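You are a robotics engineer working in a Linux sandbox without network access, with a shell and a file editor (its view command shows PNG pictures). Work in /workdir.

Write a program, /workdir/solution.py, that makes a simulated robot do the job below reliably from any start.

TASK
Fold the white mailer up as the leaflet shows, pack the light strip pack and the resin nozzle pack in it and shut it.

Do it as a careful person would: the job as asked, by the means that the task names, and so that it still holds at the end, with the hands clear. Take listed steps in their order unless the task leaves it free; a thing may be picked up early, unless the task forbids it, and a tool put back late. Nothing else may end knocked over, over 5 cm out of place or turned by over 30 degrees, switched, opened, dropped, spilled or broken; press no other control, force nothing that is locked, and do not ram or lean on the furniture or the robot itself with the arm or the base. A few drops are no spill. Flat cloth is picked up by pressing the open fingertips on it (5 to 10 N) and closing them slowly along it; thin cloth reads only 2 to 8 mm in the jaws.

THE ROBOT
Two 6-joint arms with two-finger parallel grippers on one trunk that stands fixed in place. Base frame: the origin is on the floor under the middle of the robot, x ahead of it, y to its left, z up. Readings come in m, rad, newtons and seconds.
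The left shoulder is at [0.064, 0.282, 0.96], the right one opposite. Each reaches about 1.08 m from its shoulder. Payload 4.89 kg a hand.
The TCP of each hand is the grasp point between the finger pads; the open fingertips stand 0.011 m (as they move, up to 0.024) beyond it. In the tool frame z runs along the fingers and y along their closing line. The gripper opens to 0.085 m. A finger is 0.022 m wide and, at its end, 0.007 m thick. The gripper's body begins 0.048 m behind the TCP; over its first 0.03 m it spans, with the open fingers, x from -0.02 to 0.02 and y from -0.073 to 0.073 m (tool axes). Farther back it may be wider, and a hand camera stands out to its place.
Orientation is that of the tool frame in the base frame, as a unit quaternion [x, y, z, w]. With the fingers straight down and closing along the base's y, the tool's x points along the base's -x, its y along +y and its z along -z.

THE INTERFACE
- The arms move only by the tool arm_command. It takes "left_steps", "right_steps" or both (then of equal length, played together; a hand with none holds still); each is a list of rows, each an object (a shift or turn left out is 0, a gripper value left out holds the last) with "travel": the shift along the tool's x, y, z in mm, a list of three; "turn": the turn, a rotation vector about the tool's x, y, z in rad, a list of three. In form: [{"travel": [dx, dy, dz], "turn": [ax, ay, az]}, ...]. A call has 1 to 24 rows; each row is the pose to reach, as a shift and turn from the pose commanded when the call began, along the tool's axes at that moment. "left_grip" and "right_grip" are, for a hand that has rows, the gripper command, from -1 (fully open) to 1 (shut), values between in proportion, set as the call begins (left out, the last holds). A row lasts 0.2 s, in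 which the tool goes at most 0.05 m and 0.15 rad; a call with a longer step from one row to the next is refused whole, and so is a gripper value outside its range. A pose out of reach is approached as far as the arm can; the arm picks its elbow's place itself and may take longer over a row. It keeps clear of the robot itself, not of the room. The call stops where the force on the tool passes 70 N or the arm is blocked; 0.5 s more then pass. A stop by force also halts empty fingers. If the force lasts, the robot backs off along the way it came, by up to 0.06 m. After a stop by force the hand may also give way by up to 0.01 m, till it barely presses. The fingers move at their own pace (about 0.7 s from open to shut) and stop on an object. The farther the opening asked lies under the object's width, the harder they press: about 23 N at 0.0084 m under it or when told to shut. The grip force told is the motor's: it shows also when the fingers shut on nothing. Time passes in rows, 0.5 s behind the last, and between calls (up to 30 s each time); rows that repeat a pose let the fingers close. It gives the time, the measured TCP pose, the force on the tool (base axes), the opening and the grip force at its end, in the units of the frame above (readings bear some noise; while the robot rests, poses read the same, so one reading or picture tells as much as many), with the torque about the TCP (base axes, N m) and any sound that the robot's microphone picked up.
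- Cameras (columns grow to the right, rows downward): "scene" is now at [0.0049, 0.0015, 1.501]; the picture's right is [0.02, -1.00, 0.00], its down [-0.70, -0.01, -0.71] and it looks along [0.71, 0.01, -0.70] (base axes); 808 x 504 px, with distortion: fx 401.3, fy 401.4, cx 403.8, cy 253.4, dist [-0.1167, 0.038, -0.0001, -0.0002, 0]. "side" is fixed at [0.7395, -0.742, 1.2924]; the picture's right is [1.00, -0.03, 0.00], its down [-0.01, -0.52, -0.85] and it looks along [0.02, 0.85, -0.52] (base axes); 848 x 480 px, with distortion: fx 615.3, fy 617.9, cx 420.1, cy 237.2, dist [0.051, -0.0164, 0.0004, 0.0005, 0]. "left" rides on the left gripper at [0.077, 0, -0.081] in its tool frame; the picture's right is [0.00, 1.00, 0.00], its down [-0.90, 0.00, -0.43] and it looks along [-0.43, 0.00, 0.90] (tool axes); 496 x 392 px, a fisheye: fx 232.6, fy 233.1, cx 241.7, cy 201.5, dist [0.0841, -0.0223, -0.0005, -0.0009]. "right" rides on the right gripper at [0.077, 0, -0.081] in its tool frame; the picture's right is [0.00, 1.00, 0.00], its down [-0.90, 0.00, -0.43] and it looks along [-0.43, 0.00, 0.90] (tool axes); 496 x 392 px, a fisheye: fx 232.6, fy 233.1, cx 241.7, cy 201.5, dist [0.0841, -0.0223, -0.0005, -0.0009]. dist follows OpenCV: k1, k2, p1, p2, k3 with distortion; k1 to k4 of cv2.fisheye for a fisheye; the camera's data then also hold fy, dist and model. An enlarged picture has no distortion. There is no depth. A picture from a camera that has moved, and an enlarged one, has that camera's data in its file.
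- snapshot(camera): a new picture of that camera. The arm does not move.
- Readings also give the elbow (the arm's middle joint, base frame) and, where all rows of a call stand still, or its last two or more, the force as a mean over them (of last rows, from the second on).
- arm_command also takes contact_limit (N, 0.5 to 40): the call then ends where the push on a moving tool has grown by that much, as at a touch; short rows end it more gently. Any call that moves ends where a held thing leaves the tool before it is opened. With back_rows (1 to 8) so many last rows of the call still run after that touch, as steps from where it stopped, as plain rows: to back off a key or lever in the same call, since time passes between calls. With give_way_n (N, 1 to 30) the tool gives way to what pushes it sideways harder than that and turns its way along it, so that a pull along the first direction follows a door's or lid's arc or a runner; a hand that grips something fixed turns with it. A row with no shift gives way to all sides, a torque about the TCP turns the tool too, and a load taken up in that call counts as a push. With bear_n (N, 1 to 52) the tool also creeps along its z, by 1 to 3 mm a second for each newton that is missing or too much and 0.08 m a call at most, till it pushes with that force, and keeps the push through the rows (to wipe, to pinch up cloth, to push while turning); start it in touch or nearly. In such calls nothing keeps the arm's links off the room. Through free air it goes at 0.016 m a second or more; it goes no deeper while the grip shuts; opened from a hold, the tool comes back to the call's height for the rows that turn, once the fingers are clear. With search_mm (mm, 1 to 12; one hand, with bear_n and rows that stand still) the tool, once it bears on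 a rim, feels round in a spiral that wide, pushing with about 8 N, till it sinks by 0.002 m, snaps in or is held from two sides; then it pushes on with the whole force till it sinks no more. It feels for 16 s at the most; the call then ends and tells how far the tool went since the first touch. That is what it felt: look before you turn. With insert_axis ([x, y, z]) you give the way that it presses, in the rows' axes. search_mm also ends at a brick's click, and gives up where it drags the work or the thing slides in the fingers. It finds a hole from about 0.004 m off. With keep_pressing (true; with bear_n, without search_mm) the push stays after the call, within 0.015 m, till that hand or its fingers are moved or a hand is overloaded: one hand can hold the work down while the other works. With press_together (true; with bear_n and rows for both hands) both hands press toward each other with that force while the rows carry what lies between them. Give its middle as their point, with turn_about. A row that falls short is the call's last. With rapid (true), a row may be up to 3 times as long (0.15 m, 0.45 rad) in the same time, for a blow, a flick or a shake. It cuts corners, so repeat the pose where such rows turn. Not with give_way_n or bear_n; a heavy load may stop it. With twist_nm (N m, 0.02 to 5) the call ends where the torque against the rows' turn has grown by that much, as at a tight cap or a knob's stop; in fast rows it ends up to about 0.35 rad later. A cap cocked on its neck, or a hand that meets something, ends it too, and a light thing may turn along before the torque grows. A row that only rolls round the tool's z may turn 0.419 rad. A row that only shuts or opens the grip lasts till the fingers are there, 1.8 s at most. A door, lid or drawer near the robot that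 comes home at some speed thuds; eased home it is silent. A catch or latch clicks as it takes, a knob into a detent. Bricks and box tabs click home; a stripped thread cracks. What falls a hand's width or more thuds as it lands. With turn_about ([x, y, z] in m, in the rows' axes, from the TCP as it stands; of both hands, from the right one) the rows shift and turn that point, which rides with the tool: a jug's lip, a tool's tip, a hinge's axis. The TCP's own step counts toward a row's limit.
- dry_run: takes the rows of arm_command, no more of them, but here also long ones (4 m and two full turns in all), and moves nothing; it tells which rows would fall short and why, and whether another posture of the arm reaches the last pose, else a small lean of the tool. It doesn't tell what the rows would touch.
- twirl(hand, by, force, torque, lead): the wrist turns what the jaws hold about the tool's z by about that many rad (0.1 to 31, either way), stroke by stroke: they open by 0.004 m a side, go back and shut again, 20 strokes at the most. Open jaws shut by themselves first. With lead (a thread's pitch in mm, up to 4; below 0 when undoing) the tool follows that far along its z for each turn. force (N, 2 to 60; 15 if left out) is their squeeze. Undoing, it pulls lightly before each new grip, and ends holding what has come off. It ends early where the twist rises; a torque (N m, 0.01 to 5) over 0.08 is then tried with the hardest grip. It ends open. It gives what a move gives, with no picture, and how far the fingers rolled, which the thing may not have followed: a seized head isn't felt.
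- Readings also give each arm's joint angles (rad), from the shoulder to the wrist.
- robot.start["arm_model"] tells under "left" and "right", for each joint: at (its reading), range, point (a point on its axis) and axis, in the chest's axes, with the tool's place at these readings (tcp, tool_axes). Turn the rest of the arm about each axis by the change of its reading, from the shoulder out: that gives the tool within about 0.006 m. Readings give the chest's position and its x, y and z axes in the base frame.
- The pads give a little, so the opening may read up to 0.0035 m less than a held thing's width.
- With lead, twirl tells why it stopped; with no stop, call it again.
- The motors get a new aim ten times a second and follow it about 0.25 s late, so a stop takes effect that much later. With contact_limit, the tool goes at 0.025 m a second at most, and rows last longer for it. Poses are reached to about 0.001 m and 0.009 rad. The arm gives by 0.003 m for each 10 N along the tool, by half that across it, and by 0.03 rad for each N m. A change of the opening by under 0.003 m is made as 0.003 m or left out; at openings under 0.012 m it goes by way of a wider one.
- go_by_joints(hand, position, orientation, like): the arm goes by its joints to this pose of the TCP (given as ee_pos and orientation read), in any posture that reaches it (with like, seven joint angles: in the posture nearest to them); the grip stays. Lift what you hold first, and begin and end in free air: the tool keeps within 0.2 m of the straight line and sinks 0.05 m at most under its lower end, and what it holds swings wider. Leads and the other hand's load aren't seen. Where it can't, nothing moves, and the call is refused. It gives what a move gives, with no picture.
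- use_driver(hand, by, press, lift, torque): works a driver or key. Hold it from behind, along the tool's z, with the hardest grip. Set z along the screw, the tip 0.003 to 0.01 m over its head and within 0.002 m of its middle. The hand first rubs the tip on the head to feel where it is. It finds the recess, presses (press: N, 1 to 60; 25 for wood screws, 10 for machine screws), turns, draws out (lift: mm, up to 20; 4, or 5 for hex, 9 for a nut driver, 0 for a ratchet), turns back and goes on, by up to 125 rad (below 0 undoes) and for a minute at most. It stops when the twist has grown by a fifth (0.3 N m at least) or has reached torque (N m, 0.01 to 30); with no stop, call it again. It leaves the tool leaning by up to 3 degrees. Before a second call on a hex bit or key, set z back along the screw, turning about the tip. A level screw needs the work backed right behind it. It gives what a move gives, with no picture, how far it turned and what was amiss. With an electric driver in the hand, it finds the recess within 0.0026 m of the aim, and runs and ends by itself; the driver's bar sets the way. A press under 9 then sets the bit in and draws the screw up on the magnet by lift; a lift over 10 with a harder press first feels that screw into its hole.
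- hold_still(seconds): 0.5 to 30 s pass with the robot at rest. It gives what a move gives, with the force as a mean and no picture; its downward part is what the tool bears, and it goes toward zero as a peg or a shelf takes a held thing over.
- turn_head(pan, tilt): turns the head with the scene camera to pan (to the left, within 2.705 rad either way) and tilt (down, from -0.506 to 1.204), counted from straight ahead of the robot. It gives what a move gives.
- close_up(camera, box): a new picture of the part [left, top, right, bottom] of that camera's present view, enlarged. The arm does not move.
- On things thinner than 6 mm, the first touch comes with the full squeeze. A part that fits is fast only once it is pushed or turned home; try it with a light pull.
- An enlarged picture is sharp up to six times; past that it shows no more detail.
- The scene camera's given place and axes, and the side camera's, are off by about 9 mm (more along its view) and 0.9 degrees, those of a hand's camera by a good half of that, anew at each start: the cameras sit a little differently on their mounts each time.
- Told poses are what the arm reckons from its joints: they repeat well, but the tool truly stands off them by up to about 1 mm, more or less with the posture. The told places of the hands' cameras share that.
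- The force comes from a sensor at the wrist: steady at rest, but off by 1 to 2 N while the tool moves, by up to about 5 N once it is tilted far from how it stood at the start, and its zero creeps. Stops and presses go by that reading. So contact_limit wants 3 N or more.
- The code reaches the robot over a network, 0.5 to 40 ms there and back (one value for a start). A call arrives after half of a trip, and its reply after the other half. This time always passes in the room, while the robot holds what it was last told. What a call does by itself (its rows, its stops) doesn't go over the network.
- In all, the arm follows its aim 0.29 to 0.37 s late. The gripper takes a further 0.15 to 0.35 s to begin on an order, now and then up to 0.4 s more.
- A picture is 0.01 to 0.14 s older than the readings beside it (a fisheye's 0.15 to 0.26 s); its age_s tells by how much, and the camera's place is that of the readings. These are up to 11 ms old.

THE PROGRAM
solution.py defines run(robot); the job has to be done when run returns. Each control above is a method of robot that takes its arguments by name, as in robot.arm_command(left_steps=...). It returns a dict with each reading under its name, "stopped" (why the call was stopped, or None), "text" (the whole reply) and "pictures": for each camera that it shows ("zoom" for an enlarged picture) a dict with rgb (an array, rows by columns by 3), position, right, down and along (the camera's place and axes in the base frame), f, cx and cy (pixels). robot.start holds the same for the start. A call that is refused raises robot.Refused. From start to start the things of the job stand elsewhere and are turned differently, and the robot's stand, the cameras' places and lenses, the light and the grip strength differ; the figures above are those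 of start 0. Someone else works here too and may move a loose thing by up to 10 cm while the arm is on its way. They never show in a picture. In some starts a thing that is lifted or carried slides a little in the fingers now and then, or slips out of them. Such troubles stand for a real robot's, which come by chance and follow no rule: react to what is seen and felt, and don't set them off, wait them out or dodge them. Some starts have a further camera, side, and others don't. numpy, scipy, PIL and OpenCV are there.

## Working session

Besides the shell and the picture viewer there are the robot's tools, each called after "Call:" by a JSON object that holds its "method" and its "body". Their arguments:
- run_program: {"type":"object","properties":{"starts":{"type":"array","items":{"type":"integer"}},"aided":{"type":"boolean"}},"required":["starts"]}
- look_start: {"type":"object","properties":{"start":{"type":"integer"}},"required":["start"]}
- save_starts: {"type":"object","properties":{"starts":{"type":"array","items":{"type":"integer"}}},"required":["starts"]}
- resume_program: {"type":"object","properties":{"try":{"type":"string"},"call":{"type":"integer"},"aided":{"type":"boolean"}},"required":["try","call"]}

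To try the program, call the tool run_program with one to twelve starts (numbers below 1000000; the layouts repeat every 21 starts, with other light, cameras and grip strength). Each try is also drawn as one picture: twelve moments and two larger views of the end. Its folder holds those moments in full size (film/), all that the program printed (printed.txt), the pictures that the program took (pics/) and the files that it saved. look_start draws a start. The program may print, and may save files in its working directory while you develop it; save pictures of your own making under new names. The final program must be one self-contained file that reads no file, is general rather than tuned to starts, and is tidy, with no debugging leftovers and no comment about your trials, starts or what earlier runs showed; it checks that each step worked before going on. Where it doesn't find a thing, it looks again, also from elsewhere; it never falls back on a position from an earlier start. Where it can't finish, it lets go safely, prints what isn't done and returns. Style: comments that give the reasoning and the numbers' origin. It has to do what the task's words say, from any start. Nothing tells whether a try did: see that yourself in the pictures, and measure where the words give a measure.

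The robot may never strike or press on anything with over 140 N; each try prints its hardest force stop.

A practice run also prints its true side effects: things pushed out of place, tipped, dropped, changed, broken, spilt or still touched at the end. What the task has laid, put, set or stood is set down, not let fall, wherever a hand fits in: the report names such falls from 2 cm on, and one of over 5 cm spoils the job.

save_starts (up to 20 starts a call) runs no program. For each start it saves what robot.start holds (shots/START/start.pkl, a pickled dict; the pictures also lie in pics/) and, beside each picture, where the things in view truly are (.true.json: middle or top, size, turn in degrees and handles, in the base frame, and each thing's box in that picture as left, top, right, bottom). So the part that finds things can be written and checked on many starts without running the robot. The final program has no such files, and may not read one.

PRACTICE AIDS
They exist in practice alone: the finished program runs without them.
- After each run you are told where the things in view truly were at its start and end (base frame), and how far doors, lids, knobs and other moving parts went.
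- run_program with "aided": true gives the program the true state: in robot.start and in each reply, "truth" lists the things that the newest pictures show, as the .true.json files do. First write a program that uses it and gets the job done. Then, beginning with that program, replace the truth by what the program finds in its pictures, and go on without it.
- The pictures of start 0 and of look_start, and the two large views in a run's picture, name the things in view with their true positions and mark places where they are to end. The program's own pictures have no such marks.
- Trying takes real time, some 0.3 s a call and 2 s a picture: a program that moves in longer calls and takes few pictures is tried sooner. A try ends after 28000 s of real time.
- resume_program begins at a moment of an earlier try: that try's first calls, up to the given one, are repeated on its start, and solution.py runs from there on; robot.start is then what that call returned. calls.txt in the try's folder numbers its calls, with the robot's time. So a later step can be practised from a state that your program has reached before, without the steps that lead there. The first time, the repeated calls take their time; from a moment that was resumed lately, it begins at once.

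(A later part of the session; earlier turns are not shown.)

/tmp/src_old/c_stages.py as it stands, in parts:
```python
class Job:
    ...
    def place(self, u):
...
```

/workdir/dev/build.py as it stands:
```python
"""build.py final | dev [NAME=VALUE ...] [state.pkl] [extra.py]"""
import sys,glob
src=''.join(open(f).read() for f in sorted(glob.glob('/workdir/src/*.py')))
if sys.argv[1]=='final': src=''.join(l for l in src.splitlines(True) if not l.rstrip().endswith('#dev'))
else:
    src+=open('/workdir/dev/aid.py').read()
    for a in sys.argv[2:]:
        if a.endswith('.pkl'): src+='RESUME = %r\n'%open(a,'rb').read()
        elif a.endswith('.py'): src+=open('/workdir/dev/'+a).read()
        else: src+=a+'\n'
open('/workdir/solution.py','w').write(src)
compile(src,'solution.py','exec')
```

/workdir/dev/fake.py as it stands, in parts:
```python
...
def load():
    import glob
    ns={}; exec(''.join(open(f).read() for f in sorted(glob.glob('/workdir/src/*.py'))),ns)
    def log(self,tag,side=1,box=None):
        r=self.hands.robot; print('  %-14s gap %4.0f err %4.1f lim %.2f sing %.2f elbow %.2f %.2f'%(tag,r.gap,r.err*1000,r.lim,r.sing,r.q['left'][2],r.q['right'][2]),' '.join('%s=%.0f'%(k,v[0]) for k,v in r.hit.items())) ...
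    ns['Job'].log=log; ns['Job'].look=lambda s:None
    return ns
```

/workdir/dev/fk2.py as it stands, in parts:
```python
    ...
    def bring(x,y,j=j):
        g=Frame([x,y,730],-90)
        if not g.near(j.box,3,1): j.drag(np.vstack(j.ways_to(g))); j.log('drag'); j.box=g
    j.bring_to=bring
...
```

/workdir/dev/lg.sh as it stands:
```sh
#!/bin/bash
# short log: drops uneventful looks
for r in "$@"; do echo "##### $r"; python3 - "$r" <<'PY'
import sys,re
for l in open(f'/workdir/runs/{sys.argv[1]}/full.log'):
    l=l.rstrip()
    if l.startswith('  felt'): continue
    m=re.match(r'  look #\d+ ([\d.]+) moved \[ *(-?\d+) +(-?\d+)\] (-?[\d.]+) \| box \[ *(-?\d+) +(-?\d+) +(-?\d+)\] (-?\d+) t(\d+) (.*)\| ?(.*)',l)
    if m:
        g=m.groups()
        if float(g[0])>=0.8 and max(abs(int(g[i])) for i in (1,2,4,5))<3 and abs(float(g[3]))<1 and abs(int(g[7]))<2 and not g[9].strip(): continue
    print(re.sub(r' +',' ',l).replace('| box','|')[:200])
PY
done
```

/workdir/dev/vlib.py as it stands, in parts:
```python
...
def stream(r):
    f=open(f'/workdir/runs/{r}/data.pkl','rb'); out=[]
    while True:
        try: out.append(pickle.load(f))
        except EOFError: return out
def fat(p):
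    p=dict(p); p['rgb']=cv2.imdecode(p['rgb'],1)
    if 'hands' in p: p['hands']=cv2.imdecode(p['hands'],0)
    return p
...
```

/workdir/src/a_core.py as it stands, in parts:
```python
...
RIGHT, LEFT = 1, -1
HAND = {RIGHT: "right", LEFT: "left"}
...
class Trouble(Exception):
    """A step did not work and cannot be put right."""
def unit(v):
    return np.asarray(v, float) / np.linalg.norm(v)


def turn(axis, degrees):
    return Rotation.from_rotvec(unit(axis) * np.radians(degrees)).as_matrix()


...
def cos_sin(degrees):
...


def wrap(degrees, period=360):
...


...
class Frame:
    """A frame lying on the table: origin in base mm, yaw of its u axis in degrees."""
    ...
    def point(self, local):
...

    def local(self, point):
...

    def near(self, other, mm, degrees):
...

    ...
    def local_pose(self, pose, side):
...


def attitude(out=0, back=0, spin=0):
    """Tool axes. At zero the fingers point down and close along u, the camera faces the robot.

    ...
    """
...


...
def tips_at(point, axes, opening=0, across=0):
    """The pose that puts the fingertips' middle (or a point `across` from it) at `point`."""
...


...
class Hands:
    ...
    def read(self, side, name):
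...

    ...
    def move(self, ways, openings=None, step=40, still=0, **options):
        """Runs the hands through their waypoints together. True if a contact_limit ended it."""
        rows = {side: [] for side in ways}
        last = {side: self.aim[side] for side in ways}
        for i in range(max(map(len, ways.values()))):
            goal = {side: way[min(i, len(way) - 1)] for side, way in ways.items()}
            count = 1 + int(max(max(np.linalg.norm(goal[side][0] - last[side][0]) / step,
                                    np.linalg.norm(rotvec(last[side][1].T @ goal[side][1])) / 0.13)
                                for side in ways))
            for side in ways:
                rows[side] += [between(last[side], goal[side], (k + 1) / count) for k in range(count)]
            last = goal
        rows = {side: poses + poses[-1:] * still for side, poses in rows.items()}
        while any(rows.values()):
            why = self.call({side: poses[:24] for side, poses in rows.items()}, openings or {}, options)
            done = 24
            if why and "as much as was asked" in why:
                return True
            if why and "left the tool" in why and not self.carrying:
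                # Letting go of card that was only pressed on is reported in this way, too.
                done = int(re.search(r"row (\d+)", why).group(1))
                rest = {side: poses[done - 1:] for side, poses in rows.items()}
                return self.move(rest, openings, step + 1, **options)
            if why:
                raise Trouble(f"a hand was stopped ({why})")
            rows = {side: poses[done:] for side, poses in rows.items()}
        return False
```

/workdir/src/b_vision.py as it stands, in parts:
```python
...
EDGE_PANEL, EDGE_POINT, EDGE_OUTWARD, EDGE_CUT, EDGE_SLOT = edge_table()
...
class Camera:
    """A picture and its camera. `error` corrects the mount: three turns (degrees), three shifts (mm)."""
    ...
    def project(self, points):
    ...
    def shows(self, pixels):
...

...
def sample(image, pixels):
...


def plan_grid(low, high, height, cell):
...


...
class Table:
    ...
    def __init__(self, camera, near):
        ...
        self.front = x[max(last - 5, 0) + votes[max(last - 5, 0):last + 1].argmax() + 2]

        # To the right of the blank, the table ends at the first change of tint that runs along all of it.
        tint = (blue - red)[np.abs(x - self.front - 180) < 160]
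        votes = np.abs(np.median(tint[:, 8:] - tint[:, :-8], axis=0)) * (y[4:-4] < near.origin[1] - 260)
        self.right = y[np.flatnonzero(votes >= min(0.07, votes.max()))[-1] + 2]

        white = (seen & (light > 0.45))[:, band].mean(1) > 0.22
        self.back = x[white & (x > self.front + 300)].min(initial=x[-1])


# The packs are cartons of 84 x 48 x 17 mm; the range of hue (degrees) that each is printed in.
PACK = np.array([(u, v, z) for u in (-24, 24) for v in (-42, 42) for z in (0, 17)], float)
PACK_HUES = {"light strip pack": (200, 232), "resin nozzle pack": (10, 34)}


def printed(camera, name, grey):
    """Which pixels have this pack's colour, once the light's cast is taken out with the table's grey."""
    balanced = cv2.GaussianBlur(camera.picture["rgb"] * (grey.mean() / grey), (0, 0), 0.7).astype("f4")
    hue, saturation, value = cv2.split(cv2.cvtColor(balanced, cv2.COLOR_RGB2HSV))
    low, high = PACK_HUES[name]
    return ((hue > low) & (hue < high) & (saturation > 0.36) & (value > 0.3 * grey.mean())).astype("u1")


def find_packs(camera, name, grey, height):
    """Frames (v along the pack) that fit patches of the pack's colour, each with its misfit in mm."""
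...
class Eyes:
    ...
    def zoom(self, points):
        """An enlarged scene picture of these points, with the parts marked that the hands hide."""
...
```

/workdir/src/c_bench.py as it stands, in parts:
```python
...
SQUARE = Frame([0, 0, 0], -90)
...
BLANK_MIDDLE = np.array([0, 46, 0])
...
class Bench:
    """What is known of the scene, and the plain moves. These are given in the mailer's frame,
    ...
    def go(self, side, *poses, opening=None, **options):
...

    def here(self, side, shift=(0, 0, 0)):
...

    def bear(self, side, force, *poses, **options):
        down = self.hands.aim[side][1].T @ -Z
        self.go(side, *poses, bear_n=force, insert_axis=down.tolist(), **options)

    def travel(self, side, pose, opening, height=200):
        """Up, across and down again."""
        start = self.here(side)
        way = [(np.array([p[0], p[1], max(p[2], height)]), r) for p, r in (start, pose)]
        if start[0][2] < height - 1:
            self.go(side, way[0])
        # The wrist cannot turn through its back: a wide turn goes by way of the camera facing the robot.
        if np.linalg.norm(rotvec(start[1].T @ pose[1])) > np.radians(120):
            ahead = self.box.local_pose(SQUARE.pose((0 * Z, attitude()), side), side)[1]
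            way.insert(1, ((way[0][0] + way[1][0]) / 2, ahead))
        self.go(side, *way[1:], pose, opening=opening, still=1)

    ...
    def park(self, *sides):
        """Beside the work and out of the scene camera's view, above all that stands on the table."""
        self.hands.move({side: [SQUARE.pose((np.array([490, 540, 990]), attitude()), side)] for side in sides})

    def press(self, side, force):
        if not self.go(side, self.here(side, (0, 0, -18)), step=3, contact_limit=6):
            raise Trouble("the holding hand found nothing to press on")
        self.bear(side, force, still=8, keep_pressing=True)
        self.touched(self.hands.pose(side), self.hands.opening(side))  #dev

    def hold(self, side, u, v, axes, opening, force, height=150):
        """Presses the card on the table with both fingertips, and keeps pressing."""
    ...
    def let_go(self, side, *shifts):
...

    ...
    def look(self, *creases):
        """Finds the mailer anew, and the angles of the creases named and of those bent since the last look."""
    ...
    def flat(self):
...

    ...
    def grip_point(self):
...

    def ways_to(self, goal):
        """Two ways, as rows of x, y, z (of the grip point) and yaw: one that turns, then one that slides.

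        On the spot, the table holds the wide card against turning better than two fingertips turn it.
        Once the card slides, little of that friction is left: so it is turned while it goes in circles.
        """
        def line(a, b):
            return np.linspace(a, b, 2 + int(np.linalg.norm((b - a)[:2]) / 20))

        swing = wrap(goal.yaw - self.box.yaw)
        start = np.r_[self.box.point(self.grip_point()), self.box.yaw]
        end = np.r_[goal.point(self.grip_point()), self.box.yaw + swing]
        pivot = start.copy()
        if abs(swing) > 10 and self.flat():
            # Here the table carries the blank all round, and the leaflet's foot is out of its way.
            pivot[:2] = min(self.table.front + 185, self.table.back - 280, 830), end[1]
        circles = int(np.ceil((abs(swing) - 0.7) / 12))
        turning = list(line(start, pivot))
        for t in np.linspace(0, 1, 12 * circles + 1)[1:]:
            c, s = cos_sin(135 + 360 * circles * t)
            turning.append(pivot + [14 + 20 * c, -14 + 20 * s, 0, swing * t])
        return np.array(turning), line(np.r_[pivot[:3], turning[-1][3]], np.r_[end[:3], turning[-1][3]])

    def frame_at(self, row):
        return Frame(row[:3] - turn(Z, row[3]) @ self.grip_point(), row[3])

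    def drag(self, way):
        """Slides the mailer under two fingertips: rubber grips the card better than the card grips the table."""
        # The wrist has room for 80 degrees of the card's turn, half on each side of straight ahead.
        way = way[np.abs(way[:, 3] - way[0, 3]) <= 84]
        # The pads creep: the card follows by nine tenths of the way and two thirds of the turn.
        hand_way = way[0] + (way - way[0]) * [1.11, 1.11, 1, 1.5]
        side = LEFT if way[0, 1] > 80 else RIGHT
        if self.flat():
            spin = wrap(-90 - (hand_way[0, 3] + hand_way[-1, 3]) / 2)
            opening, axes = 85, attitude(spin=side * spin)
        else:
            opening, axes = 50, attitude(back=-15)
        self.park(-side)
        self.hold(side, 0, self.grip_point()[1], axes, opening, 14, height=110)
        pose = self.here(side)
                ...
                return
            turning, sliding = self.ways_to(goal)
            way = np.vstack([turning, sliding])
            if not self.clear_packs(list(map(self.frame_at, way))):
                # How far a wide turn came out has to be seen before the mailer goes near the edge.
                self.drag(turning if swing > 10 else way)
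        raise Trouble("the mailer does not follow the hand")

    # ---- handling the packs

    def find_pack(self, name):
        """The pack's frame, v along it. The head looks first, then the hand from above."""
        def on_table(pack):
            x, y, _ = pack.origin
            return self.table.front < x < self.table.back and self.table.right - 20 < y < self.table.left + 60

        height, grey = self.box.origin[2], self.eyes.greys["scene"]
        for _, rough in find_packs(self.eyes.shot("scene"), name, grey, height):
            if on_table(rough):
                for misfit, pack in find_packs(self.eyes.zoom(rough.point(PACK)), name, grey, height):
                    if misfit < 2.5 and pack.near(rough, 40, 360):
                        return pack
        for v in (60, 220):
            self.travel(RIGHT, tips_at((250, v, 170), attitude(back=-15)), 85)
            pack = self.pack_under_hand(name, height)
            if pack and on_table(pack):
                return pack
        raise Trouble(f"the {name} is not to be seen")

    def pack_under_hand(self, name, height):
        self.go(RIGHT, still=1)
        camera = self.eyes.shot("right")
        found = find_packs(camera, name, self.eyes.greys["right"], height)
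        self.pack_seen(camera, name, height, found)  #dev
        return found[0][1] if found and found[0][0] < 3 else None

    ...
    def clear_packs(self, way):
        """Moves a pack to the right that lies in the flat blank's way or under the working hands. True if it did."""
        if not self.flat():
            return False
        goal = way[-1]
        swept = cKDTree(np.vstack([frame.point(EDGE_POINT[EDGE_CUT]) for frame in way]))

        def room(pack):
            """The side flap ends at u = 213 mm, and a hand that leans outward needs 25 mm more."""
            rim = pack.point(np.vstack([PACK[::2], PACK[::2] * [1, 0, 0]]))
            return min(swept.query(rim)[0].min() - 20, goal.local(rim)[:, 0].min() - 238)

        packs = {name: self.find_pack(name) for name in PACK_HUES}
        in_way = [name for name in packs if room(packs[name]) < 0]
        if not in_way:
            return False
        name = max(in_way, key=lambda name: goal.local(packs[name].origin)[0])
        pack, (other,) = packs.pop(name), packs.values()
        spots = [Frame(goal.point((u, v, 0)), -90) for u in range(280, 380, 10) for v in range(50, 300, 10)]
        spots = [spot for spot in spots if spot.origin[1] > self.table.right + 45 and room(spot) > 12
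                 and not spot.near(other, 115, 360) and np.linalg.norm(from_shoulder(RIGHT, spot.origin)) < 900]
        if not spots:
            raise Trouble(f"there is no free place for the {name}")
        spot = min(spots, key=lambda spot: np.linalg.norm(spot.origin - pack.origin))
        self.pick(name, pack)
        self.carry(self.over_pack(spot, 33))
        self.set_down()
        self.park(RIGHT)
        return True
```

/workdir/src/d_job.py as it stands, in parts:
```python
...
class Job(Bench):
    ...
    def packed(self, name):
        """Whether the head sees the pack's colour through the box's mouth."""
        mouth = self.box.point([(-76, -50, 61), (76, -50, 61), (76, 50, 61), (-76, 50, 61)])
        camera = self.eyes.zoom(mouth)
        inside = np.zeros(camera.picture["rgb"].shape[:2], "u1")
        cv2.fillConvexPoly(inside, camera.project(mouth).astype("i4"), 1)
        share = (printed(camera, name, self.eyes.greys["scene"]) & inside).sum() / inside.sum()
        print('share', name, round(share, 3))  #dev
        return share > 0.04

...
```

View /tmp/c.png

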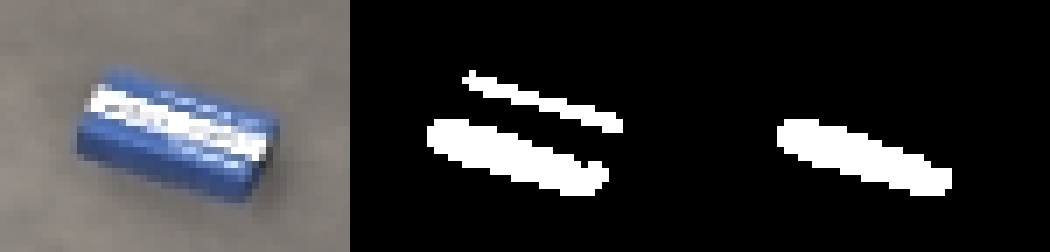

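```bash
cd /workdir; python3 - <<'EOF'
p='/workdir/src/b_vision.py'; s=open(p).read()
s=s.replace('''# The packs are cartons of 84 x 48 x 17 mm; the range of hue (degrees) that each is printed in.
''','''# The packs are cartons of 84 x 48 x 17 mm.
''').replace('''PACK_HUES = {"light strip pack": (200, 232), "resin nozzle pack": (10, 34)}
''','''PACKS = ("light strip pack", "resin nozzle pack")
# The range of hue (degrees) and the least saturation: blue print, orange print and yellow cloth.
COLOURS = {"light strip pack": (200, 232, 0.28), "resin nozzle pack": (10, 34, 0.36), "duster": (38, 62, 0.4)}
''').replace('''def printed(camera, name, grey):
    """Which pixels have this pack's colour''','''def coloured(camera, name, grey):
    """Which pixels have this thing's colour''').replace("low, high = PACK_HUES[name]","low, high, least = COLOURS[name]").replace("(saturation > 0.36)","(saturation > least)").replace("printed(","coloured(")
s=s.replace('''        self.back = x[white & (x > self.front + 300)].min(initial=x[-1])
''','''        self.back = x[white & (x > self.front + 300)].min(initial=x[-1])
        self.corners = np.array([(a, b, near.origin[2]) for a in (self.front, self.back) for b in (self.left, self.right)])

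    def carries(self, point):
        return self.front < point[0] < self.back + 30 and self.right - 20 < point[1] < self.left + 60
''')
open(p,'w').write(s)
p='/workdir/src/d_job.py'; s=open(p).read()
s=s.replace("PACK_HUES","PACKS").replace("printed(","coloured(")
open(p,'w').write(s)
p='/workdir/src/c_bench.py'; s=open(p).read()
s=s.replace("PACK_HUES","PACKS")
a=s.index("    def find_pack(self, name):"); b=s.index("    def pack_under_hand(")
s=s[:a]+'''    def find_pack(self, name):
        """The pack's frame, v along it. The head looks first, then the hand from above."""
        height = self.box.origin[2]
        for misfit, pack in find_packs(self.eyes.zoom(self.table.corners), name, self.eyes.greys["scene"], height):
            if misfit < 3 and self.table.carries(pack.origin):
                return pack
        for ahead in (100, 280):
            self.travel(RIGHT, self.over(RIGHT, (min(self.table.front + ahead, 900), self.table.right + 170), 180), 85)
            pack = self.pack_under_hand(name, height)
            if pack and self.table.carries(pack.origin):
                return pack
        raise Trouble(f"the {name} is not to be seen")

'''+s[b:]
s=s.replace('''    def bear(self, side, force, *poses, **options):''','''    def over(self, side, place, height):
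        """The pose with the fingertips this high over a place on the table (base frame), the hand facing ahead."""
        frame = Frame([*place[:2], self.box.origin[2]], -90)
        return self.box.local_pose(frame.pose(tips_at(height * Z, attitude(back=-15), 40), side), side)

    def bear(self, side, force, *poses, **options):''')
s=s.replace("ahead = self.box.local_pose(SQUARE.pose((0 * Z, attitude()), side), side)[1]\n            way.insert(1, ((way[0][0] + way[1][0]) / 2, ahead))","way.insert(1, ((way[0][0] + way[1][0]) / 2, self.over(side, Z, 0)[1]))")
s=s.replace('''    def press(self, side, force):
        if not self.go(side, self.here(side, (0, 0, -18)), step=3, contact_limit=6):''','''    def press(self, side, force, depth=18):
        if not self.go(side, self.here(side, (0, 0, -depth)), step=3, contact_limit=6):''')
a=s.index("    def ways_to(self, goal):"); b=s.index("    # ---- handling the packs")
s=s[:a]+'''    def ways_to(self, goal):
        """Three ways, as rows of x, y, z (of the grip point) and yaw: to where it can turn, the turn, and the rest.

        On the spot, the table holds the wide card against turning better than two fingertips turn it.
        Once the card slides, little of that friction is left: so it is turned while it goes in circles.
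        """
        def line(a, b):
            return np.linspace(a, b, 2 + int(np.linalg.norm((b - a)[:2]) / 20))

        swing = wrap(goal.yaw - self.box.yaw)
        start = np.r_[self.box.point(self.grip_point()), self.box.yaw]
        end = goal.point(self.grip_point())
        pivot = start.copy()
        if self.flat() and (abs(swing) > 10 or start[1] > end[1] + 30):
            # Here the blank is off the mat, the table carries it all round, and the leaflet's foot is out of its way.
            pivot[:2] = min(self.table.front + 185, self.table.back - 280, 830), end[1]
        circles = int(np.ceil((abs(swing) - 0.7) / 12))
        turning = [pivot]
        for t in np.linspace(0, 1, 12 * circles + 1)[1:]:
            c, s = cos_sin(135 + 360 * circles * t)
            turning.append(pivot + [14 + 20 * c, -14 + 20 * s, 0, swing * t])
        return line(start, pivot), np.array(turning), line(turning[-1], np.r_[end, turning[-1][3]])

    def frame_at(self, row):
        return Frame(row[:3] - turn(Z, row[3]) @ self.grip_point(), row[3])

    def drag(self, side, way):
        """Slides the mailer under two fingertips: rubber grips the card better than the card grips the table."""
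        # The wrist has room for 84 degrees of the card's turn, half on each side of straight ahead.
        way = way[np.abs(way[:, 3] - way[0, 3]) <= 84]
        # The pads creep: the card follows by 94 % of the way and two thirds of the turn. The arm gives by 2 mm.
        hand_way = way[0] + (way - way[0]) * [1.06, 1.06, 1, 1.5]
        hand_way[-1, :2] += 2 * unit(way[-1, :2] - way[-2, :2])
        axes = turn(Z, side * wrap(-90 - (hand_way[0, 3] + hand_way[-1, 3]) / 2)) @ attitude(back=-15)
        self.hold(side, 0, self.grip_point()[1], axes, 85 if self.flat() else 50, 14, height=110)
        pose = self.here(side)
        self.bear(side, 14, *[self.box.local_pose(self.frame_at(row).pose(pose, side), side) for row in hand_way],
                  step=13, still=3)
        self.box = self.frame_at(way[-1])
        self.let_go(side, (0, 0, 70))
        self.park(side)

    def duster_on_blank(self):
        """If the duster lies on the flat blank: a place beside the blank where it can be held."""
        middle = self.box.point(BLANK_MIDDLE)
        camera = self.eyes.zoom(middle + [(250, -50, 0), (-250, -50, 0), (250, 400, 0), (-250, 400, 0)])
        grid = plan_grid(middle - 400, middle + 400, middle[2] + 12, 5)
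        pixels = camera.project(grid)
        cloth = sample(coloured(camera, "duster", self.eyes.greys["scene"]), pixels) * camera.shows(pixels)
        gap = cKDTree(self.box.point(EDGE_POINT[EDGE_CUT])[:, :2]).query(grid[..., :2])[0]
        touch = grid[(cv2.erode(cloth, np.ones((3, 3), "u1")) > 0) & (gap < 4)]
        places = grid[(cv2.erode(cloth, np.ones((9, 9), "u1")) > 0) & (gap > 40)]
        if len(touch) and len(places):
            return places[np.linalg.norm(places - touch.mean(0), axis=1).argmin()]
        return None

    def bring_to(self, x, y):
        """Squares the mailer to the table, with its base's middle at this place."""
        goal = Frame([x, y, self.box.origin[2]], -90)
        for _ in range(12):
            self.look()
            off, swing = goal.local(self.box.origin), abs(wrap(self.box.yaw - goal.yaw))
            if abs(off[0]) < 10 and abs(off[1]) < 3 and swing < 1.2:
                return
            self.park(*HAND)
            ways = self.ways_to(goal)
            if self.clear_packs(list(map(self.frame_at, np.vstack(ways)))):
                continue
            duster = self.duster_on_blank() if self.flat() and off[0] < -30 else None
            if duster is not None:
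                # The duster would come along: it is held in its place while the blank is drawn out.
                self.travel(LEFT, self.over(LEFT, duster, 45), 30)
                self.press(LEFT, 20, depth=52)
                self.drag(RIGHT, ways[0])
                self.let_go(LEFT, (0, 0, 70))
                self.park(LEFT)
            else:
                # How far a wide turn came out has to be seen before the mailer goes near the edge.
                self.drag(LEFT if ways[0][0, 1] > 150 else RIGHT, np.vstack(ways[:2] if swing > 10 else ways))
        raise Trouble("the mailer does not follow the hand")

'''+s[b:]
s=s.replace('''        self.hands.move({side: [SQUARE.pose((np.array([490, 540, 990]), attitude()), side)] for side in sides})
''','''        ways = {side: [SQUARE.pose((np.array([490, 540, 990]), attitude()), side)] for side in sides}
        self.hands.move({side: way for side, way in ways.items() if np.ptp(way[0][0] - self.hands.aim[side][0]) > 2})
''')
open(p,'w').write(s)
p='/workdir/src/a_core.py'; s=open(p).read()
s=s.replace("for i in range(max(map(len, ways.values()))):","for i in range(max(map(len, ways.values()), default=0)):")
s=s.replace("    return np.asarray(v, float) / np.linalg.norm(v)","    return np.asarray(v, float) / (np.linalg.norm(v) + 1e-12)")
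open(p,'w').write(s)
p='/workdir/dev/fk2.py'; s=open(p).read()
s=s.replace("j.drag(np.vstack(j.ways_to(g)))","j.park(1,-1); j.drag(1,np.vstack(j.ways_to(g)))")
open(p,'w').write(s)
EOF
sed -i 's/if np.ptp(way\[0\]\[0\] - self.hands.aim\[side\]\[0\]) > 2})/\n                         if np.linalg.norm(way[0][0] - self.hands.aim[side][0]) > 2})/; s/in ways.items() $/in ways.items()/' src/c_bench.py; grep -n -A4 "def park" src/c_bench.py
cat > /tmp/t.py <<'EOF'
exec(open('/workdir/dev/vlib.py').read())
import types
for r,sf in (('046_start9','state_224'),('046_start8','state_25')):
    st=pickle.load(open(f'runs/{r}/{sf}.pkl','rb')); d=[d for k,d in stream(r) if k=='look'][1]
    b=Bench.__new__(Bench); b.box=Frame(*d['box']); c=Camera(fat(d['pic']),d['error'])
    b.eyes=types.SimpleNamespace(zoom=lambda p:c,greys=st['greys']); print(b.duster_on_blank(), b.box.point(BLANK_MIDDLE))
    m=coloured(c,'duster',st['greys']['scene']); print(m.sum())
EOF
python3 /tmp/t.py; python3 dev/build.py dev
```

```text
63:    def park(self, *sides):
64-        """Beside the work and out of the scene camera's view, above all that stands on the table."""
65-        ways = {side: [SQUARE.pose((np.array([490, 540, 990]), attitude()), side)] for side in sides}
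66-        self.hands.move({side: way for side, way in ways.items() 
67-                         if np.linalg.norm(way[0][0] - self.hands.aim[side][0]) > 2})
[775.1  432.08 739.51] [785.1  187.08 727.51]
24036
None [777.74 125.03 729.61]
9413
```

```bash
cd /workdir; sed -i 's/ if self.flat() and off\[0\] < -30 else None/ if len(ways[0]) > 2 else None/; s/ *$//' src/c_bench.py; python3 dev/build.py dev
```

```text
(no output)
```

Call:
{"method": "run_program", "body": {"starts": [8,9], "aided": true}}

```text
start 8: the program crashed; ended at 168 s after 95 calls; force stops 0; side effects: none; picture: runs/047_start8/film.png
truly, at the start (base frame, m): white mailer middle [0.821, 0.107, 0.732], turned 67.0 degrees; light strip pack middle [0.869, -0.229, 0.738], turned 62.0 degrees; white mailer inside top [0.817, 0.109, 0.734], turned 67.0 degrees; resin nozzle pack middle [0.707, -0.334, 0.738], turned -102.0 degrees; white mailer lid middle [0.668, 0.172, 0.733], turned to 0.0 degrees (shut 90.0, open 0.0); white mailer tuck flap middle [0.596, 0.202, 0.733], turned to -0.0 degrees (shut 90.0, open 0.0); white mailer left lid wing middle [0.629, 0.081, 0.732], turned to -0.0 degrees (shut 90.0, open 0.0); white mailer right lid wing middle [0.706, 0.263, 0.733], turned to 0.0 degrees (shut 90.0, open 0.0); white mailer back wall middle [0.743, 0.14, 0.733], turned to 0.0 degrees (shut 90.0, open 0.0); white mailer left back ear middle [0.703, 0.039, 0.732], turned to 0.0 degrees (shut 90.0, open 0.0); white mailer right back ear middle [0.787, 0.239, 0.733], turned to -0.0 degrees (shut 90.0, open 0.0); white mailer left outer wall middle [0.775, -0.001, 0.732], turned to 0.2 degrees (shut 90.0, open 0.0); white mailer right outer wall middle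 [0.866, 0.216, 0.733], turned to 0.0 degrees (shut 90.0, open 0.0); white mailer left wall top middle [0.762, -0.032, 0.732], turned to 0.0 degrees (shut 90.0, open 0.0); white mailer right wall top middle [0.879, 0.246, 0.733], turned to 0.0 degrees (shut 90.0, open 0.0); white mailer left inner wall middle [0.749, -0.061, 0.732], turned to 0.0 degrees (shut 90.0, open 0.0)
truly, at the end (base frame, m): white mailer middle [0.611, 0.049, 0.731], turned -91.0 degrees; light strip pack middle [0.88, -0.249, 0.738], turned 0.0 degrees; white mailer inside top [0.615, 0.049, 0.733], turned -91.0 degrees; resin nozzle pack middle [0.707, -0.334, 0.738], turned -102.0 degrees; water bottle middle [0.36, -0.7, 0.976], turned 180.0 degrees; blue polish bottle middle [0.67, 0.725, 0.767], turned -90.0 degrees; white mailer left inner wall middle [0.614, 0.232, 0.732], turned to 0.0 degrees (shut 90.0, open 0.0); white paint jar middle [0.48, -0.71, 0.69], turned -105.0 degrees; duster middle [0.836, 0.465, 0.746], its own corners [[0.791, 0.57, 0.733], [0.886, 0.509, 0.733], [0.779, 0.371, 0.733], [0.861, 0.462, 0.747]], 27% lying open; white mailer left wall top middle [0.613, 0.2, 0.732], turned to 0.0 degrees (shut 90.0, open 0.0); white mailer left outer wall middle [0.613, 0.167, 0.732], turned to 0.1 degrees (shut 90.0, open 0.0); white mailer left front ear middle [0.531, 0.159, 0.732], turned to 0.3 degrees (shut 90.0, open 0.0); white mailer right inner wall middle [0.608, -0.134, 0.732], turned to 0.1 degrees (shut 90.0, open 0.0); white mailer left back ear middle [0.695, 0.156, 0.732], turned to 0.3 degrees (shut 90.0, open 0.0)
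truly, parts that move: white mailer lid turns from 90 (shut) to 0 (open) degrees: 0 at the start, 0 to 0.7 on the way, -0 at the end; white mailer tuck flap turns from 90 (shut) to 0 (open) degrees: -0 at the start, -0 to -0 on the way, 0 at the end; white mailer left lid wing turns from 90 (shut) to 0 (open) degrees: -0 at the start, -0 to 0.1 on the way, 0.1 at the end; white mailer right lid wing turns from 90 (shut) to 0 (open) degrees: 0 at the start, 0 to 1.7 on the way, 1.1 at the end; white mailer back wall turns from 90 (shut) to 0 (open) degrees: 0 at the start, 0 to 0 on the way, 0 at the end; white mailer left back ear turns from 90 (shut) to 0 (open) degrees: 0 at the start, 0 to 0.3 on the way, 0.3 at the end; white mailer right back ear turns from 90 (shut) to 0 (open) degrees: -0 at the start, -0 to 0.2 on the way, 0.2 at the end; white mailer left outer wall turns from 90 (shut) to 0 (open) degrees: 0.2 at the start, 0 to 0.4 on the way, 0.1 at the end
Traceback (most recent call last):
  File "solution.py", line 1546, in run
    try: _run(p)
         ~~~~^^^
  File "solution.py", line 1440, in run
    job.begins(name)  #dev
    ~~~~~~~~~~^^^^^^
  File "solution.py", line 1516, in _begins
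    note(f"== {name} #{H.robot.n} t={H.reply['time_s']:.0f} real {time.time() - H.robot.t0:.0f}", st['table'] and {k: round(v) for k, v in st['table'].items()} if 'front and' in name else '')
                                                                                                                      ~~~~~^^^
TypeError: type numpy.ndarray doesn't define __round__ method

start 9: the program ran to its end; ended at 608 s after 367 calls; force stops 0; side effects: pk cloth was pushed out of place; picture: runs/047_start9/film.png
truly, at the start (base frame, m): white mailer middle [0.765, 0.146, 0.733], turned -25.0 degrees; light strip pack middle [0.693, -0.212, 0.738], turned -21.0 degrees; white mailer inside top [0.767, 0.149, 0.735], turned -25.0 degrees; resin nozzle pack middle [0.712, -0.092, 0.738], turned -15.0 degrees; white mailer left wall top middle [0.629, 0.21, 0.733], turned to -0.2 degrees (shut 90.0, open 0.0); white mailer left inner wall middle [0.599, 0.223, 0.733], turned to -0.1 degrees (shut 90.0, open 0.0); white mailer left outer wall middle [0.658, 0.196, 0.733], turned to -1.1 degrees (shut 90.0, open 0.0); white mailer left back ear middle [0.702, 0.266, 0.735], turned to 0.0 degrees (shut 90.0, open 0.0); white mailer left front ear middle [0.632, 0.118, 0.733], turned to -0.0 degrees (shut 90.0, open 0.0); white mailer left lid wing middle [0.746, 0.338, 0.738], turned to 0.1 degrees (shut 90.0, open 0.0); white mailer back wall middle [0.801, 0.222, 0.734], turned to 1.1 degrees (shut 90.0, open 0.0); white mailer front wall middle [0.73, 0.071, 0.732], turned to 0.3 degrees (shut 90.0, open 0.0); white mailer lid middle [0.835, 0.296, 0.738], turned to 0.8 degrees (shut 90.0, open 0.0); white mailer tuck flap middle [0.868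, 0.366, 0.741], turned to 0.1 degrees (shut 90.0, open 0.0); white mailer right back ear middle [0.898, 0.174, 0.734], turned to -0.0 degrees (shut 90.0, open 0.0); white mailer right outer wall middle [0.872, 0.096, 0.732], turned to 0.6 degrees (shut 90.0, open 0.0)
truly, at the end (base frame, m): white mailer middle [0.613, 0.056, 0.732], turned -89.0 degrees; light strip pack middle [0.684, -0.257, 0.738], turned 0.0 degrees; white mailer inside top [0.617, 0.056, 0.733], turned -89.0 degrees; resin nozzle pack middle [0.814, -0.267, 0.738], turned 0.0 degrees; water bottle middle [0.36, -0.7, 0.976], turned 180.0 degrees; water bottle cap middle [0.36, -0.7, 1.051], turned 180.0 degrees; blue polish bottle middle [0.67, 0.725, 0.767], turned -90.0 degrees; white mailer left inner wall middle [0.608, 0.239, 0.732], turned to 0.2 degrees (shut 90.0, open 0.0); white paint jar middle [0.48, -0.71, 0.69], turned -105.0 degrees; white mailer left wall top middle [0.609, 0.207, 0.732], turned to 0.4 degrees (shut 90.0, open 0.0); rinsing glass middle [0.36, -0.84, 0.938], turned 180.0 degrees; white mailer left outer wall middle [0.61, 0.174, 0.732], turned to 0.0 degrees (shut 90.0, open 0.0); white mailer left front ear middle [0.528, 0.163, 0.731], turned to 0.1 degrees (shut 90.0, open 0.0); white mailer left back ear middle [0.692, 0.167, 0.734], turned to 1.1 degrees (shut 90.0, open 0.0)
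truly, parts that move: white mailer left wall top turns from 90 (shut) to 0 (open) degrees: -0.2 at the start, -0.2 to 0.4 on the way, 0.4 at the end; white mailer left inner wall turns from 90 (shut) to 0 (open) degrees: -0.1 at the start, -0.2 to 0.2 on the way, 0.2 at the end; white mailer left outer wall turns from 90 (shut) to 0 (open) degrees: -1.1 at the start, -1.1 to 0.7 on the way, 0 at the end; white mailer left back ear turns from 90 (shut) to 0 (open) degrees: 0 at the start, 0 to 2.4 on the way, 1.1 at the end; white mailer left front ear turns from 90 (shut) to 0 (open) degrees: -0 at the start, -0 to 0.7 on the way, 0.1 at the end; white mailer left lid wing turns from 90 (shut) to 0 (open) degrees: 0.1 at the start, -1.2 to 2.2 on the way, -0.3 at the end; white mailer back wall turns from 90 (shut) to 0 (open) degrees: 1.1 at the start, -0 to 3 on the way, 1.9 at the end; white mailer front wall turns from 90 (shut) to 0 (open) degrees: 0.3 at the start, -0.4 to 0.3 on the way, -0 at the end
While trying to lay the blank at the table's edge: the mailer does not follow the hand.
While trying to lay the blank at the table's edge: the mailer does not follow the hand.
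```

```bash
cd /workdir; dev/lg.sh 047_start8 047_start9
```

```text
##### 047_start8
== lay the blank at the table's edge #0 t=0 real 0
 look #15 0.99 moved [0 0] 0.4 | [8 3 2] 1 t0 |
 calibrated [820.1 107.6 729.3 67.6] [-0.28, 0.18, -0.7, -2.58, 0.74, -8.31, -0.07, -0.35, -1.32, -1.65, -4.14, -0.72] ['0.85', '0.96', '0.88', '0.99'] box [ 0 -1 3] -1 t0
 light strip pack #22 true [-292. -174. 9.] 84 t0 ['1.5 [-288.4 -174.5] 85']
 grip 47.6 3.6: #26 t=32 [-285 -174 9] F [-1 0 0] w48 box [ 0 -1 3] -1 t0
 look #51 0.99 moved [ 14 -14] 0.8 | [-1 -1 2] 0 t0 |
 look #69 0.99 moved [ 1 -11] 1.5 | [-1 0 3] -0 t0 |
 look #83 0.99 moved [ 3 -3] -0.5 | [-1 0 2] -1 t0 |
 calibrated [611.6 49.2 728.9 -90.6] [-0.38, 0.23, -0.37, -2.81, 0.05, -8.51, -0.0, -0.64, -0.85, 3.26, -1.91, 0.55] ['0.92', '0.90', '0.95', '0.99'] box [ 0 -1 2] -0 t0
##### 047_start9
== lay the blank at the table's edge #0 t=0 real 0
 look #15 0.91 moved [-1 1] -0.2 | [ 1 -6 3] 0 t1 |
 calibrated [765.8 145.3 727. 335.4] [0.57, -0.18, -0.72, 0.83, 1.09, 15.52, -0.71, 0.15, -1.23, 2.94, -11.96, 9.06] ['0.80', '0.97', '0.83', '0.86'] box [-1 0 6] -0 t1
 light strip pack #22 true [ 83. -355. 11.] -86 t0 ['0.9 [ 86.3 -354.9] -86']
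 grip 47.6 3.3: #26 t=32 [ 90 -354 9] F [-1 0 1] w48 box [-1 0 6] -0 t1
 resin nozzle pack #38 true [ 50. -238. 11.] -80 t0 ['0.7 [ 52.9 -238.1] -79']
 grip 47.6 6.2: #42 t=54 [ 56 -238 9] F [-1 0 0] w48 box [-1 0 6] -0 t1
 look #70 0.93 moved [-3 21] 1.4 | [-1 0 5] -1 t0 Lwing=2 |
 look #78 0.93 moved [0 0] 0.0 | [-1 0 5] -1 t0 lid=2 |
 look #90 0.93 moved [-6 17] -0.2 | [-2 0 5] -1 t0 Lwing=0 |
 look #106 0.07 moved [-2 1] 2.6 | [14 22 5] 24 t0 |
 look #108 0.93 moved [11 24] 27.1 | [-1 0 5] -0 t0 |
 look #129 0.94 moved [-3 3] 0.4 | [-1 0 5] -1 t0 |
 look #143 0.91 moved [9 3] 11.6 | [-2 0 5] -1 t0 |
 look #156 0.91 moved [ 2 -2] 3.3 | [-2 -1 5] -0 t0 |
 look #170 0.92 moved [ 5 -5] 2.5 | [-3 -2 5] -1 t0 |
 look #174 0.85 moved [0 0] 0.2 | [-3 -2 5] -1 t0 |
 look #183 0.91 moved [ 5 -1] 2.5 | [-4 -2 5] -1 t0 |
 look #187 0.84 moved [0 0] 0.2 | [-4 -2 5] -1 t0 |
 look #196 0.92 moved [ 6 -2] 1.3 | [-3 -2 5] -1 t0 |
 look #200 0.85 moved [0 0] 0.1 | [-3 -2 5] -1 t0 |
TROUBLE the mailer does not follow the hand ['lay_out:1040', 'to_edge:1020', 'bring_to:887']
 trouble: #209 t=349 [542 -80 255] F [-1 0 0] w85 box [ 3 -4 5] 2 t0
== lay the blank at the table's edge #212 t=353 real 1426
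 look #213 0.91 moved [ 6 -2] 3.2 | [-3 -2 5] -1 t0 |
 look #217 0.86 moved [0 0] 0.2 | [-3 -2 5] -1 t0 back=2 |
 look #226 0.91 moved [7 0] 5.5 | [-4 -1 5] -0 t1 |
 look #230 0.87 moved [0 0] 0.2 | [-4 -1 5] -1 t1 |
 look #239 0.92 moved [ 4 -4] 1.2 | [-4 -2 5] -1 t1 |
 look #243 0.86 moved [0 0] 0.1 | [-3 -2 5] -1 t1 |
 look #252 0.93 moved [ 4 13] -0.5 | [-3 -2 5] -1 t1 |
 look #256 0.85 moved [0 0] 0.1 | [-3 -2 5] -1 t1 |
 look #264 0.92 moved [-1 1] 3.9 | [-3 -1 5] -1 t1 |
 look #268 0.86 moved [0 0] 0.2 | [-3 -1 5] -2 t1 |
 look #277 0.94 moved [ 0 -8] -9.3 | [-3 -2 5] -1 t1 |
 look #281 0.88 moved [0 0] -0.0 | [-3 -2 5] -1 t1 |
 look #290 0.91 moved [17 14] 1.0 | [-3 -2 5] -1 t1 |
 look #294 0.85 moved [-1 0] 0.2 | [-3 -2 5] -1 t1 |
 look #302 0.92 moved [4 4] 2.9 | [-3 -1 5] -1 t1 |
 look #306 0.86 moved [0 0] 0.2 | [-3 -2 5] -1 t1 |
 look #315 0.93 moved [4 7] 5.4 | [-3 -2 5] -1 t0 |
 look #319 0.87 moved [0 0] 0.2 | [-3 -2 5] -2 t0 |
 look #328 0.95 moved [-3 1] -3.6 | [-3 -2 5] -1 t1 |
 look #332 0.85 moved [0 0] 0.1 | [-3 -2 5] -1 t1 |
 look #341 0.93 moved [6 8] 6.7 | [-3 -2 5] -1 t0 |
 look #345 0.86 moved [0 0] 0.2 | [-3 -2 5] -1 t0 |
 look #354 0.92 moved [-1 2] 7.7 | [-4 -2 5] -1 t0 |
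 look #358 0.87 moved [0 0] 0.2 | [-3 -2 5] -1 t0 |
TROUBLE the mailer does not follow the hand ['lay_out:1040', 'to_edge:1020', 'bring_to:887']
 trouble: #367 t=608 [543 -77 253] F [-1 0 0] w85 box [-3 -4 5] 1 t1
END #367 real 2225
```

```bash
cd /workdir; sed -i "s/{k: round(v) for k, v in st\['table'\].items()}/{k: round(v) for k, v in st['table'].items() if k != 'corners'}/" dev/aid.py; sed -n '/^#5[0-9] /,/^#9[0-9] /p' runs/047_start9/calls.log | cut -c1-130 | head -32; cat > /tmp/t.py <<'EOF'
exec(open('/workdir/dev/vlib.py').read())
L=[d for k,d in stream('047_start9') if k=='look']
print([d['n'] for d in L][:14])
sel=[d for d in L if 55<d['n']<112][:6]
ims=[cv2.resize(fat(d['pic'])['rgb'][...,::-1],(540,337)) for d in sel]
cv2.imwrite('/tmp/c.png',np.vstack([np.hstack(ims[:3]),np.hstack(ims[3:6])]))
EOF
python3 /tmp/t.py
```

```text
#53 t=70.4 [-1] n=12 {-1: 30} {} e=[[-0.6, -0.2, -0.4]] F=[[0.0, 0.0, 0.0], [0.0, 1.0, 0.0]] | 
#54 t=73.8 [-1] n=18 {} {'contact_limit': 6} e=[[-0.2, 0.3, 0.0]] F=[[1.0, 1.0, 0.0], [1.0, 0.0, 2.0]] | stopped in row 15 (left h
#55 t=76.3 [-1] n=9 {} {'bear_n': 20, 'keep_pressing': True} e=[[-0.3, 2.0, 0.0]] F=[[0.0, 0.0, 0.0], [-1.0, 2.0, 17.0]] | 
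#56 t=81.2 [1] n=21 {1: 85} {} e=[[-2.1, 1.2, 0.7]] F=[[-1.0, 1.0, -0.0], [-1.0, 3.0, 20.0]] | 
#58 t=82.8 [1] n=4 {} {} e=[[-2.1, 0.3, 0.4]] F=[[-1.0, 0.0, 0.0], [-2.0, 3.0, 21.0]] | 
#59 t=84.2 [1] n=7 {} {'contact_limit': 6} e=[[-2.4, 1.7, 0.0]] F=[[-1.0, -0.0, 2.0], [-1.0, 3.0, 20.0]] | stopped in row 5 (right
#60 t=86.7 [1] n=9 {} {'bear_n': 14, 'keep_pressing': True} e=[[-2.4, 1.6, 0.0]] F=[[-3.0, 0.0, 12.0], [-0.0, 3.0, 20.0]] | 
#61 t=91.0 [1] n=18 {} {'bear_n': 14} e=[[-1.3, 2.9, 0.0]] F=[[-1.0, 5.0, 13.0], [-0.0, 3.0, 20.0]] | 
#62 t=92.1 [1] n=4 {} {} e=[[0.0, 0.0, 0.0]] F=[[-1.0, 0.0, -1.0], [-1.0, 3.0, 21.0]] | stopped in row 4 (right hand): the held th
#63 t=93.2 [1] n=2 {} {} e=[[0.6, 0.3, 0.2]] F=[[-1.0, 0.0, -1.0], [-1.0, 3.0, 20.0]] | 
#64 t=94.2 [1] n=2 {} {} e=[[-0.3, 0.1, -0.2]] F=[[-1.0, 1.0, -1.0], [-1.0, 3.0, 21.0]] | 
#65 t=98.8 [1] n=15 {} {} e=[[2.2, 0.1, -0.2]] F=[[0.0, 1.0, -0.0], [-1.0, 3.0, 21.0]] | 
#66 t=100.1 [-1] n=4 {} {} e=[[0.0, 0.0, 0.0]] F=[[0.0, 1.0, -0.0], [0.0, 0.0, -1.0]] | stopped in row 4 (left hand): the held thi
#67 t=100.9 [-1] n=1 {} {} e=[[-0.0, 0.2, 0.0]] F=[[0.0, 1.0, 0.0], [0.0, 1.0, -1.0]] | 
#68 t=102.0 [-1] n=2 {} {} e=[[0.0, -0.7, -0.5]] F=[[0.0, 1.0, 0.0], [1.0, 1.0, 0.0]] | 
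#69 t=104.2 [-1] n=7 {} {} e=[[-0.3, -1.1, -0.1]] F=[[0.0, 0.0, 0.0], [-0.0, -1.0, 0.0]] | 
#74 t=107.5 [-1] n=12 {-1: 30} {} e=[[0.2, -0.7, -0.8]] F=[[0.0, 1.0, 0.0], [0.0, 2.0, 1.0]] | 
#75 t=111.0 [-1] n=18 {} {'contact_limit': 6} e=[[0.1, -0.3, 0.0]] F=[[0.0, 1.0, 0.0], [1.0, 1.0, 3.0]] | stopped in row 15 (left 
#76 t=113.5 [-1] n=9 {} {'bear_n': 20, 'keep_pressing': True} e=[[0.1, -0.3, 0.0]] F=[[-0.0, 1.0, -0.0], [-3.0, -0.0, 18.0]] | 
#77 t=117.7 [1] n=18 {1: 85} {} e=[[-2.5, 2.1, 0.1]] F=[[-1.0, 0.0, 1.0], [-3.0, -0.0, 20.0]] | 
#79 t=119.3 [1] n=4 {} {} e=[[-2.7, 1.7, 0.3]] F=[[-1.0, 0.0, 0.0], [-3.0, -1.0, 20.0]] | 
#80 t=120.8 [1] n=7 {} {'contact_limit': 6} e=[[-2.3, 1.7, 0.0]] F=[[-1.0, 0.0, 1.0], [-3.0, -1.0, 20.0]] | stopped in row 5 (righ
#81 t=123.3 [1] n=9 {} {'bear_n': 14, 'keep_pressing': True} e=[[-2.4, 1.7, 0.0]] F=[[-3.0, -2.0, 13.0], [-3.0, -1.0, 19.0]] | 
#82 t=125.3 [1] n=7 {} {'bear_n': 14} e=[[-1.8, 5.6, 0.0]] F=[[0.0, 8.0, 13.0], [-2.0, -1.0, 19.0]] | 
#83 t=126.5 [1] n=4 {} {} e=[[0.0, 0.0, 0.0]] F=[[-1.0, 1.0, -1.0], [-3.0, -1.0, 20.0]] | stopped in row 4 (right hand): the held 
#84 t=127.6 [1] n=2 {} {} e=[[-0.5, -0.5, -0.5]] F=[[-1.0, 0.0, -0.0], [-3.0, -1.0, 19.0]] | 
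#85 t=128.6 [1] n=2 {} {} e=[[0.8, 0.6, 0.2]] F=[[-1.0, 0.0, -1.0], [-4.0, -0.0, 21.0]] | 
#86 t=132.3 [1] n=15 {} {} e=[[-2.5, 2.1, 2.3]] F=[[0.0, 0.0, -0.0], [-2.0, -0.0, 20.0]] | 
#87 t=133.8 [-1] n=4 {} {} e=[[-0.2, 0.0, -9.6]] F=[[0.0, 1.0, -0.0], [0.0, 1.0, 0.0]] | 
#88 t=134.8 [-1] n=2 {} {} e=[[-0.1, -0.3, 0.3]] F=[[0.0, 0.0, 0.0], [1.0, 1.0, 0.0]] | 
#89 t=137.1 [-1] n=8 {} {} e=[[0.1, 0.5, -0.2]] F=[[0.0, 1.0, 0.0], [-0.0, -1.0, -1.0]] | 
#93 t=141.6 [1] n=18 {1: 85} {} e=[[0.5, 0.5, -0.6]] F=[[0.0, 0.0, -1.0], [0.0, -0.0, -0.0]] | 
[15, 17, 33, 49, 57, 70, 78, 90, 94, 106, 108, 116, 129, 133]
```

View /tmp/c.png

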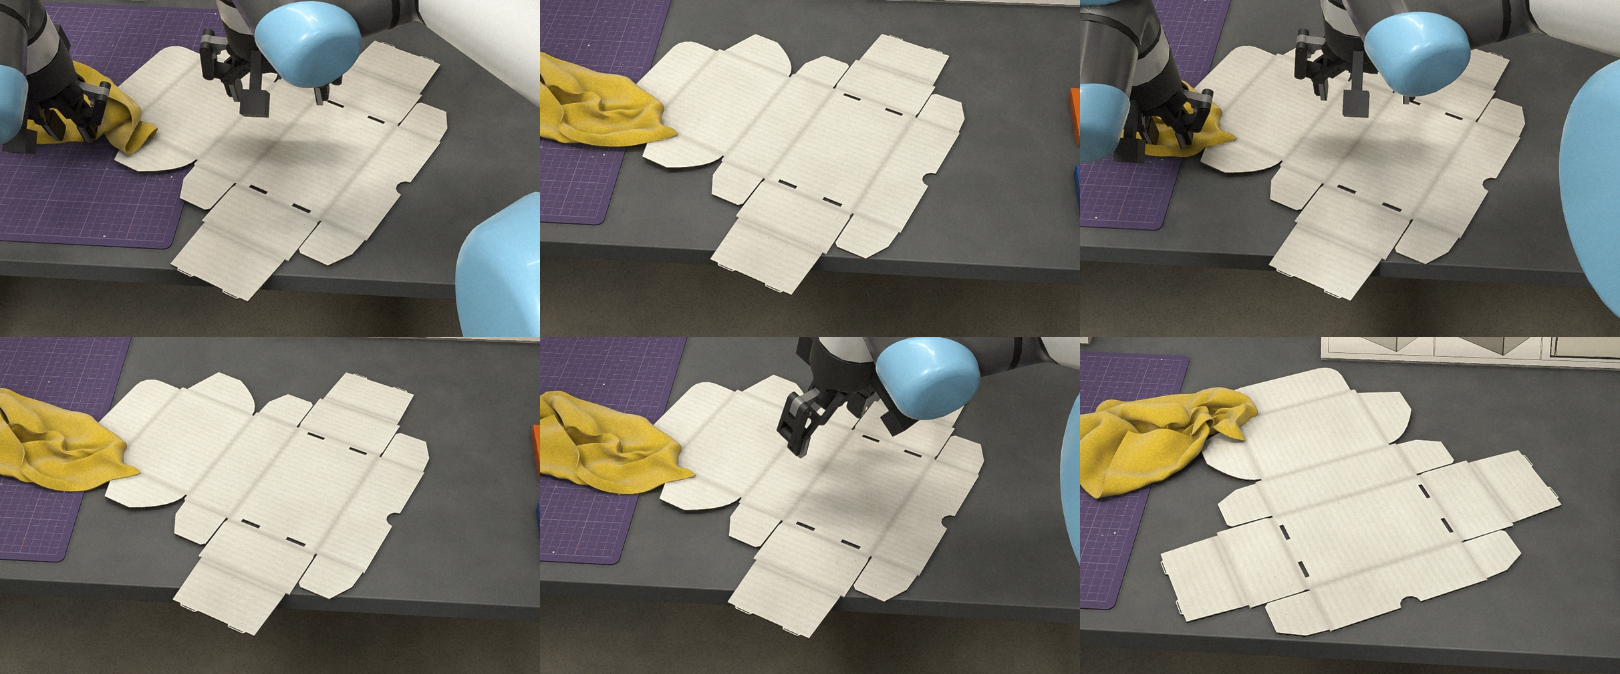

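```bash
cd /workdir
python3 dev/build.py dev
```

```text
(no output)
```

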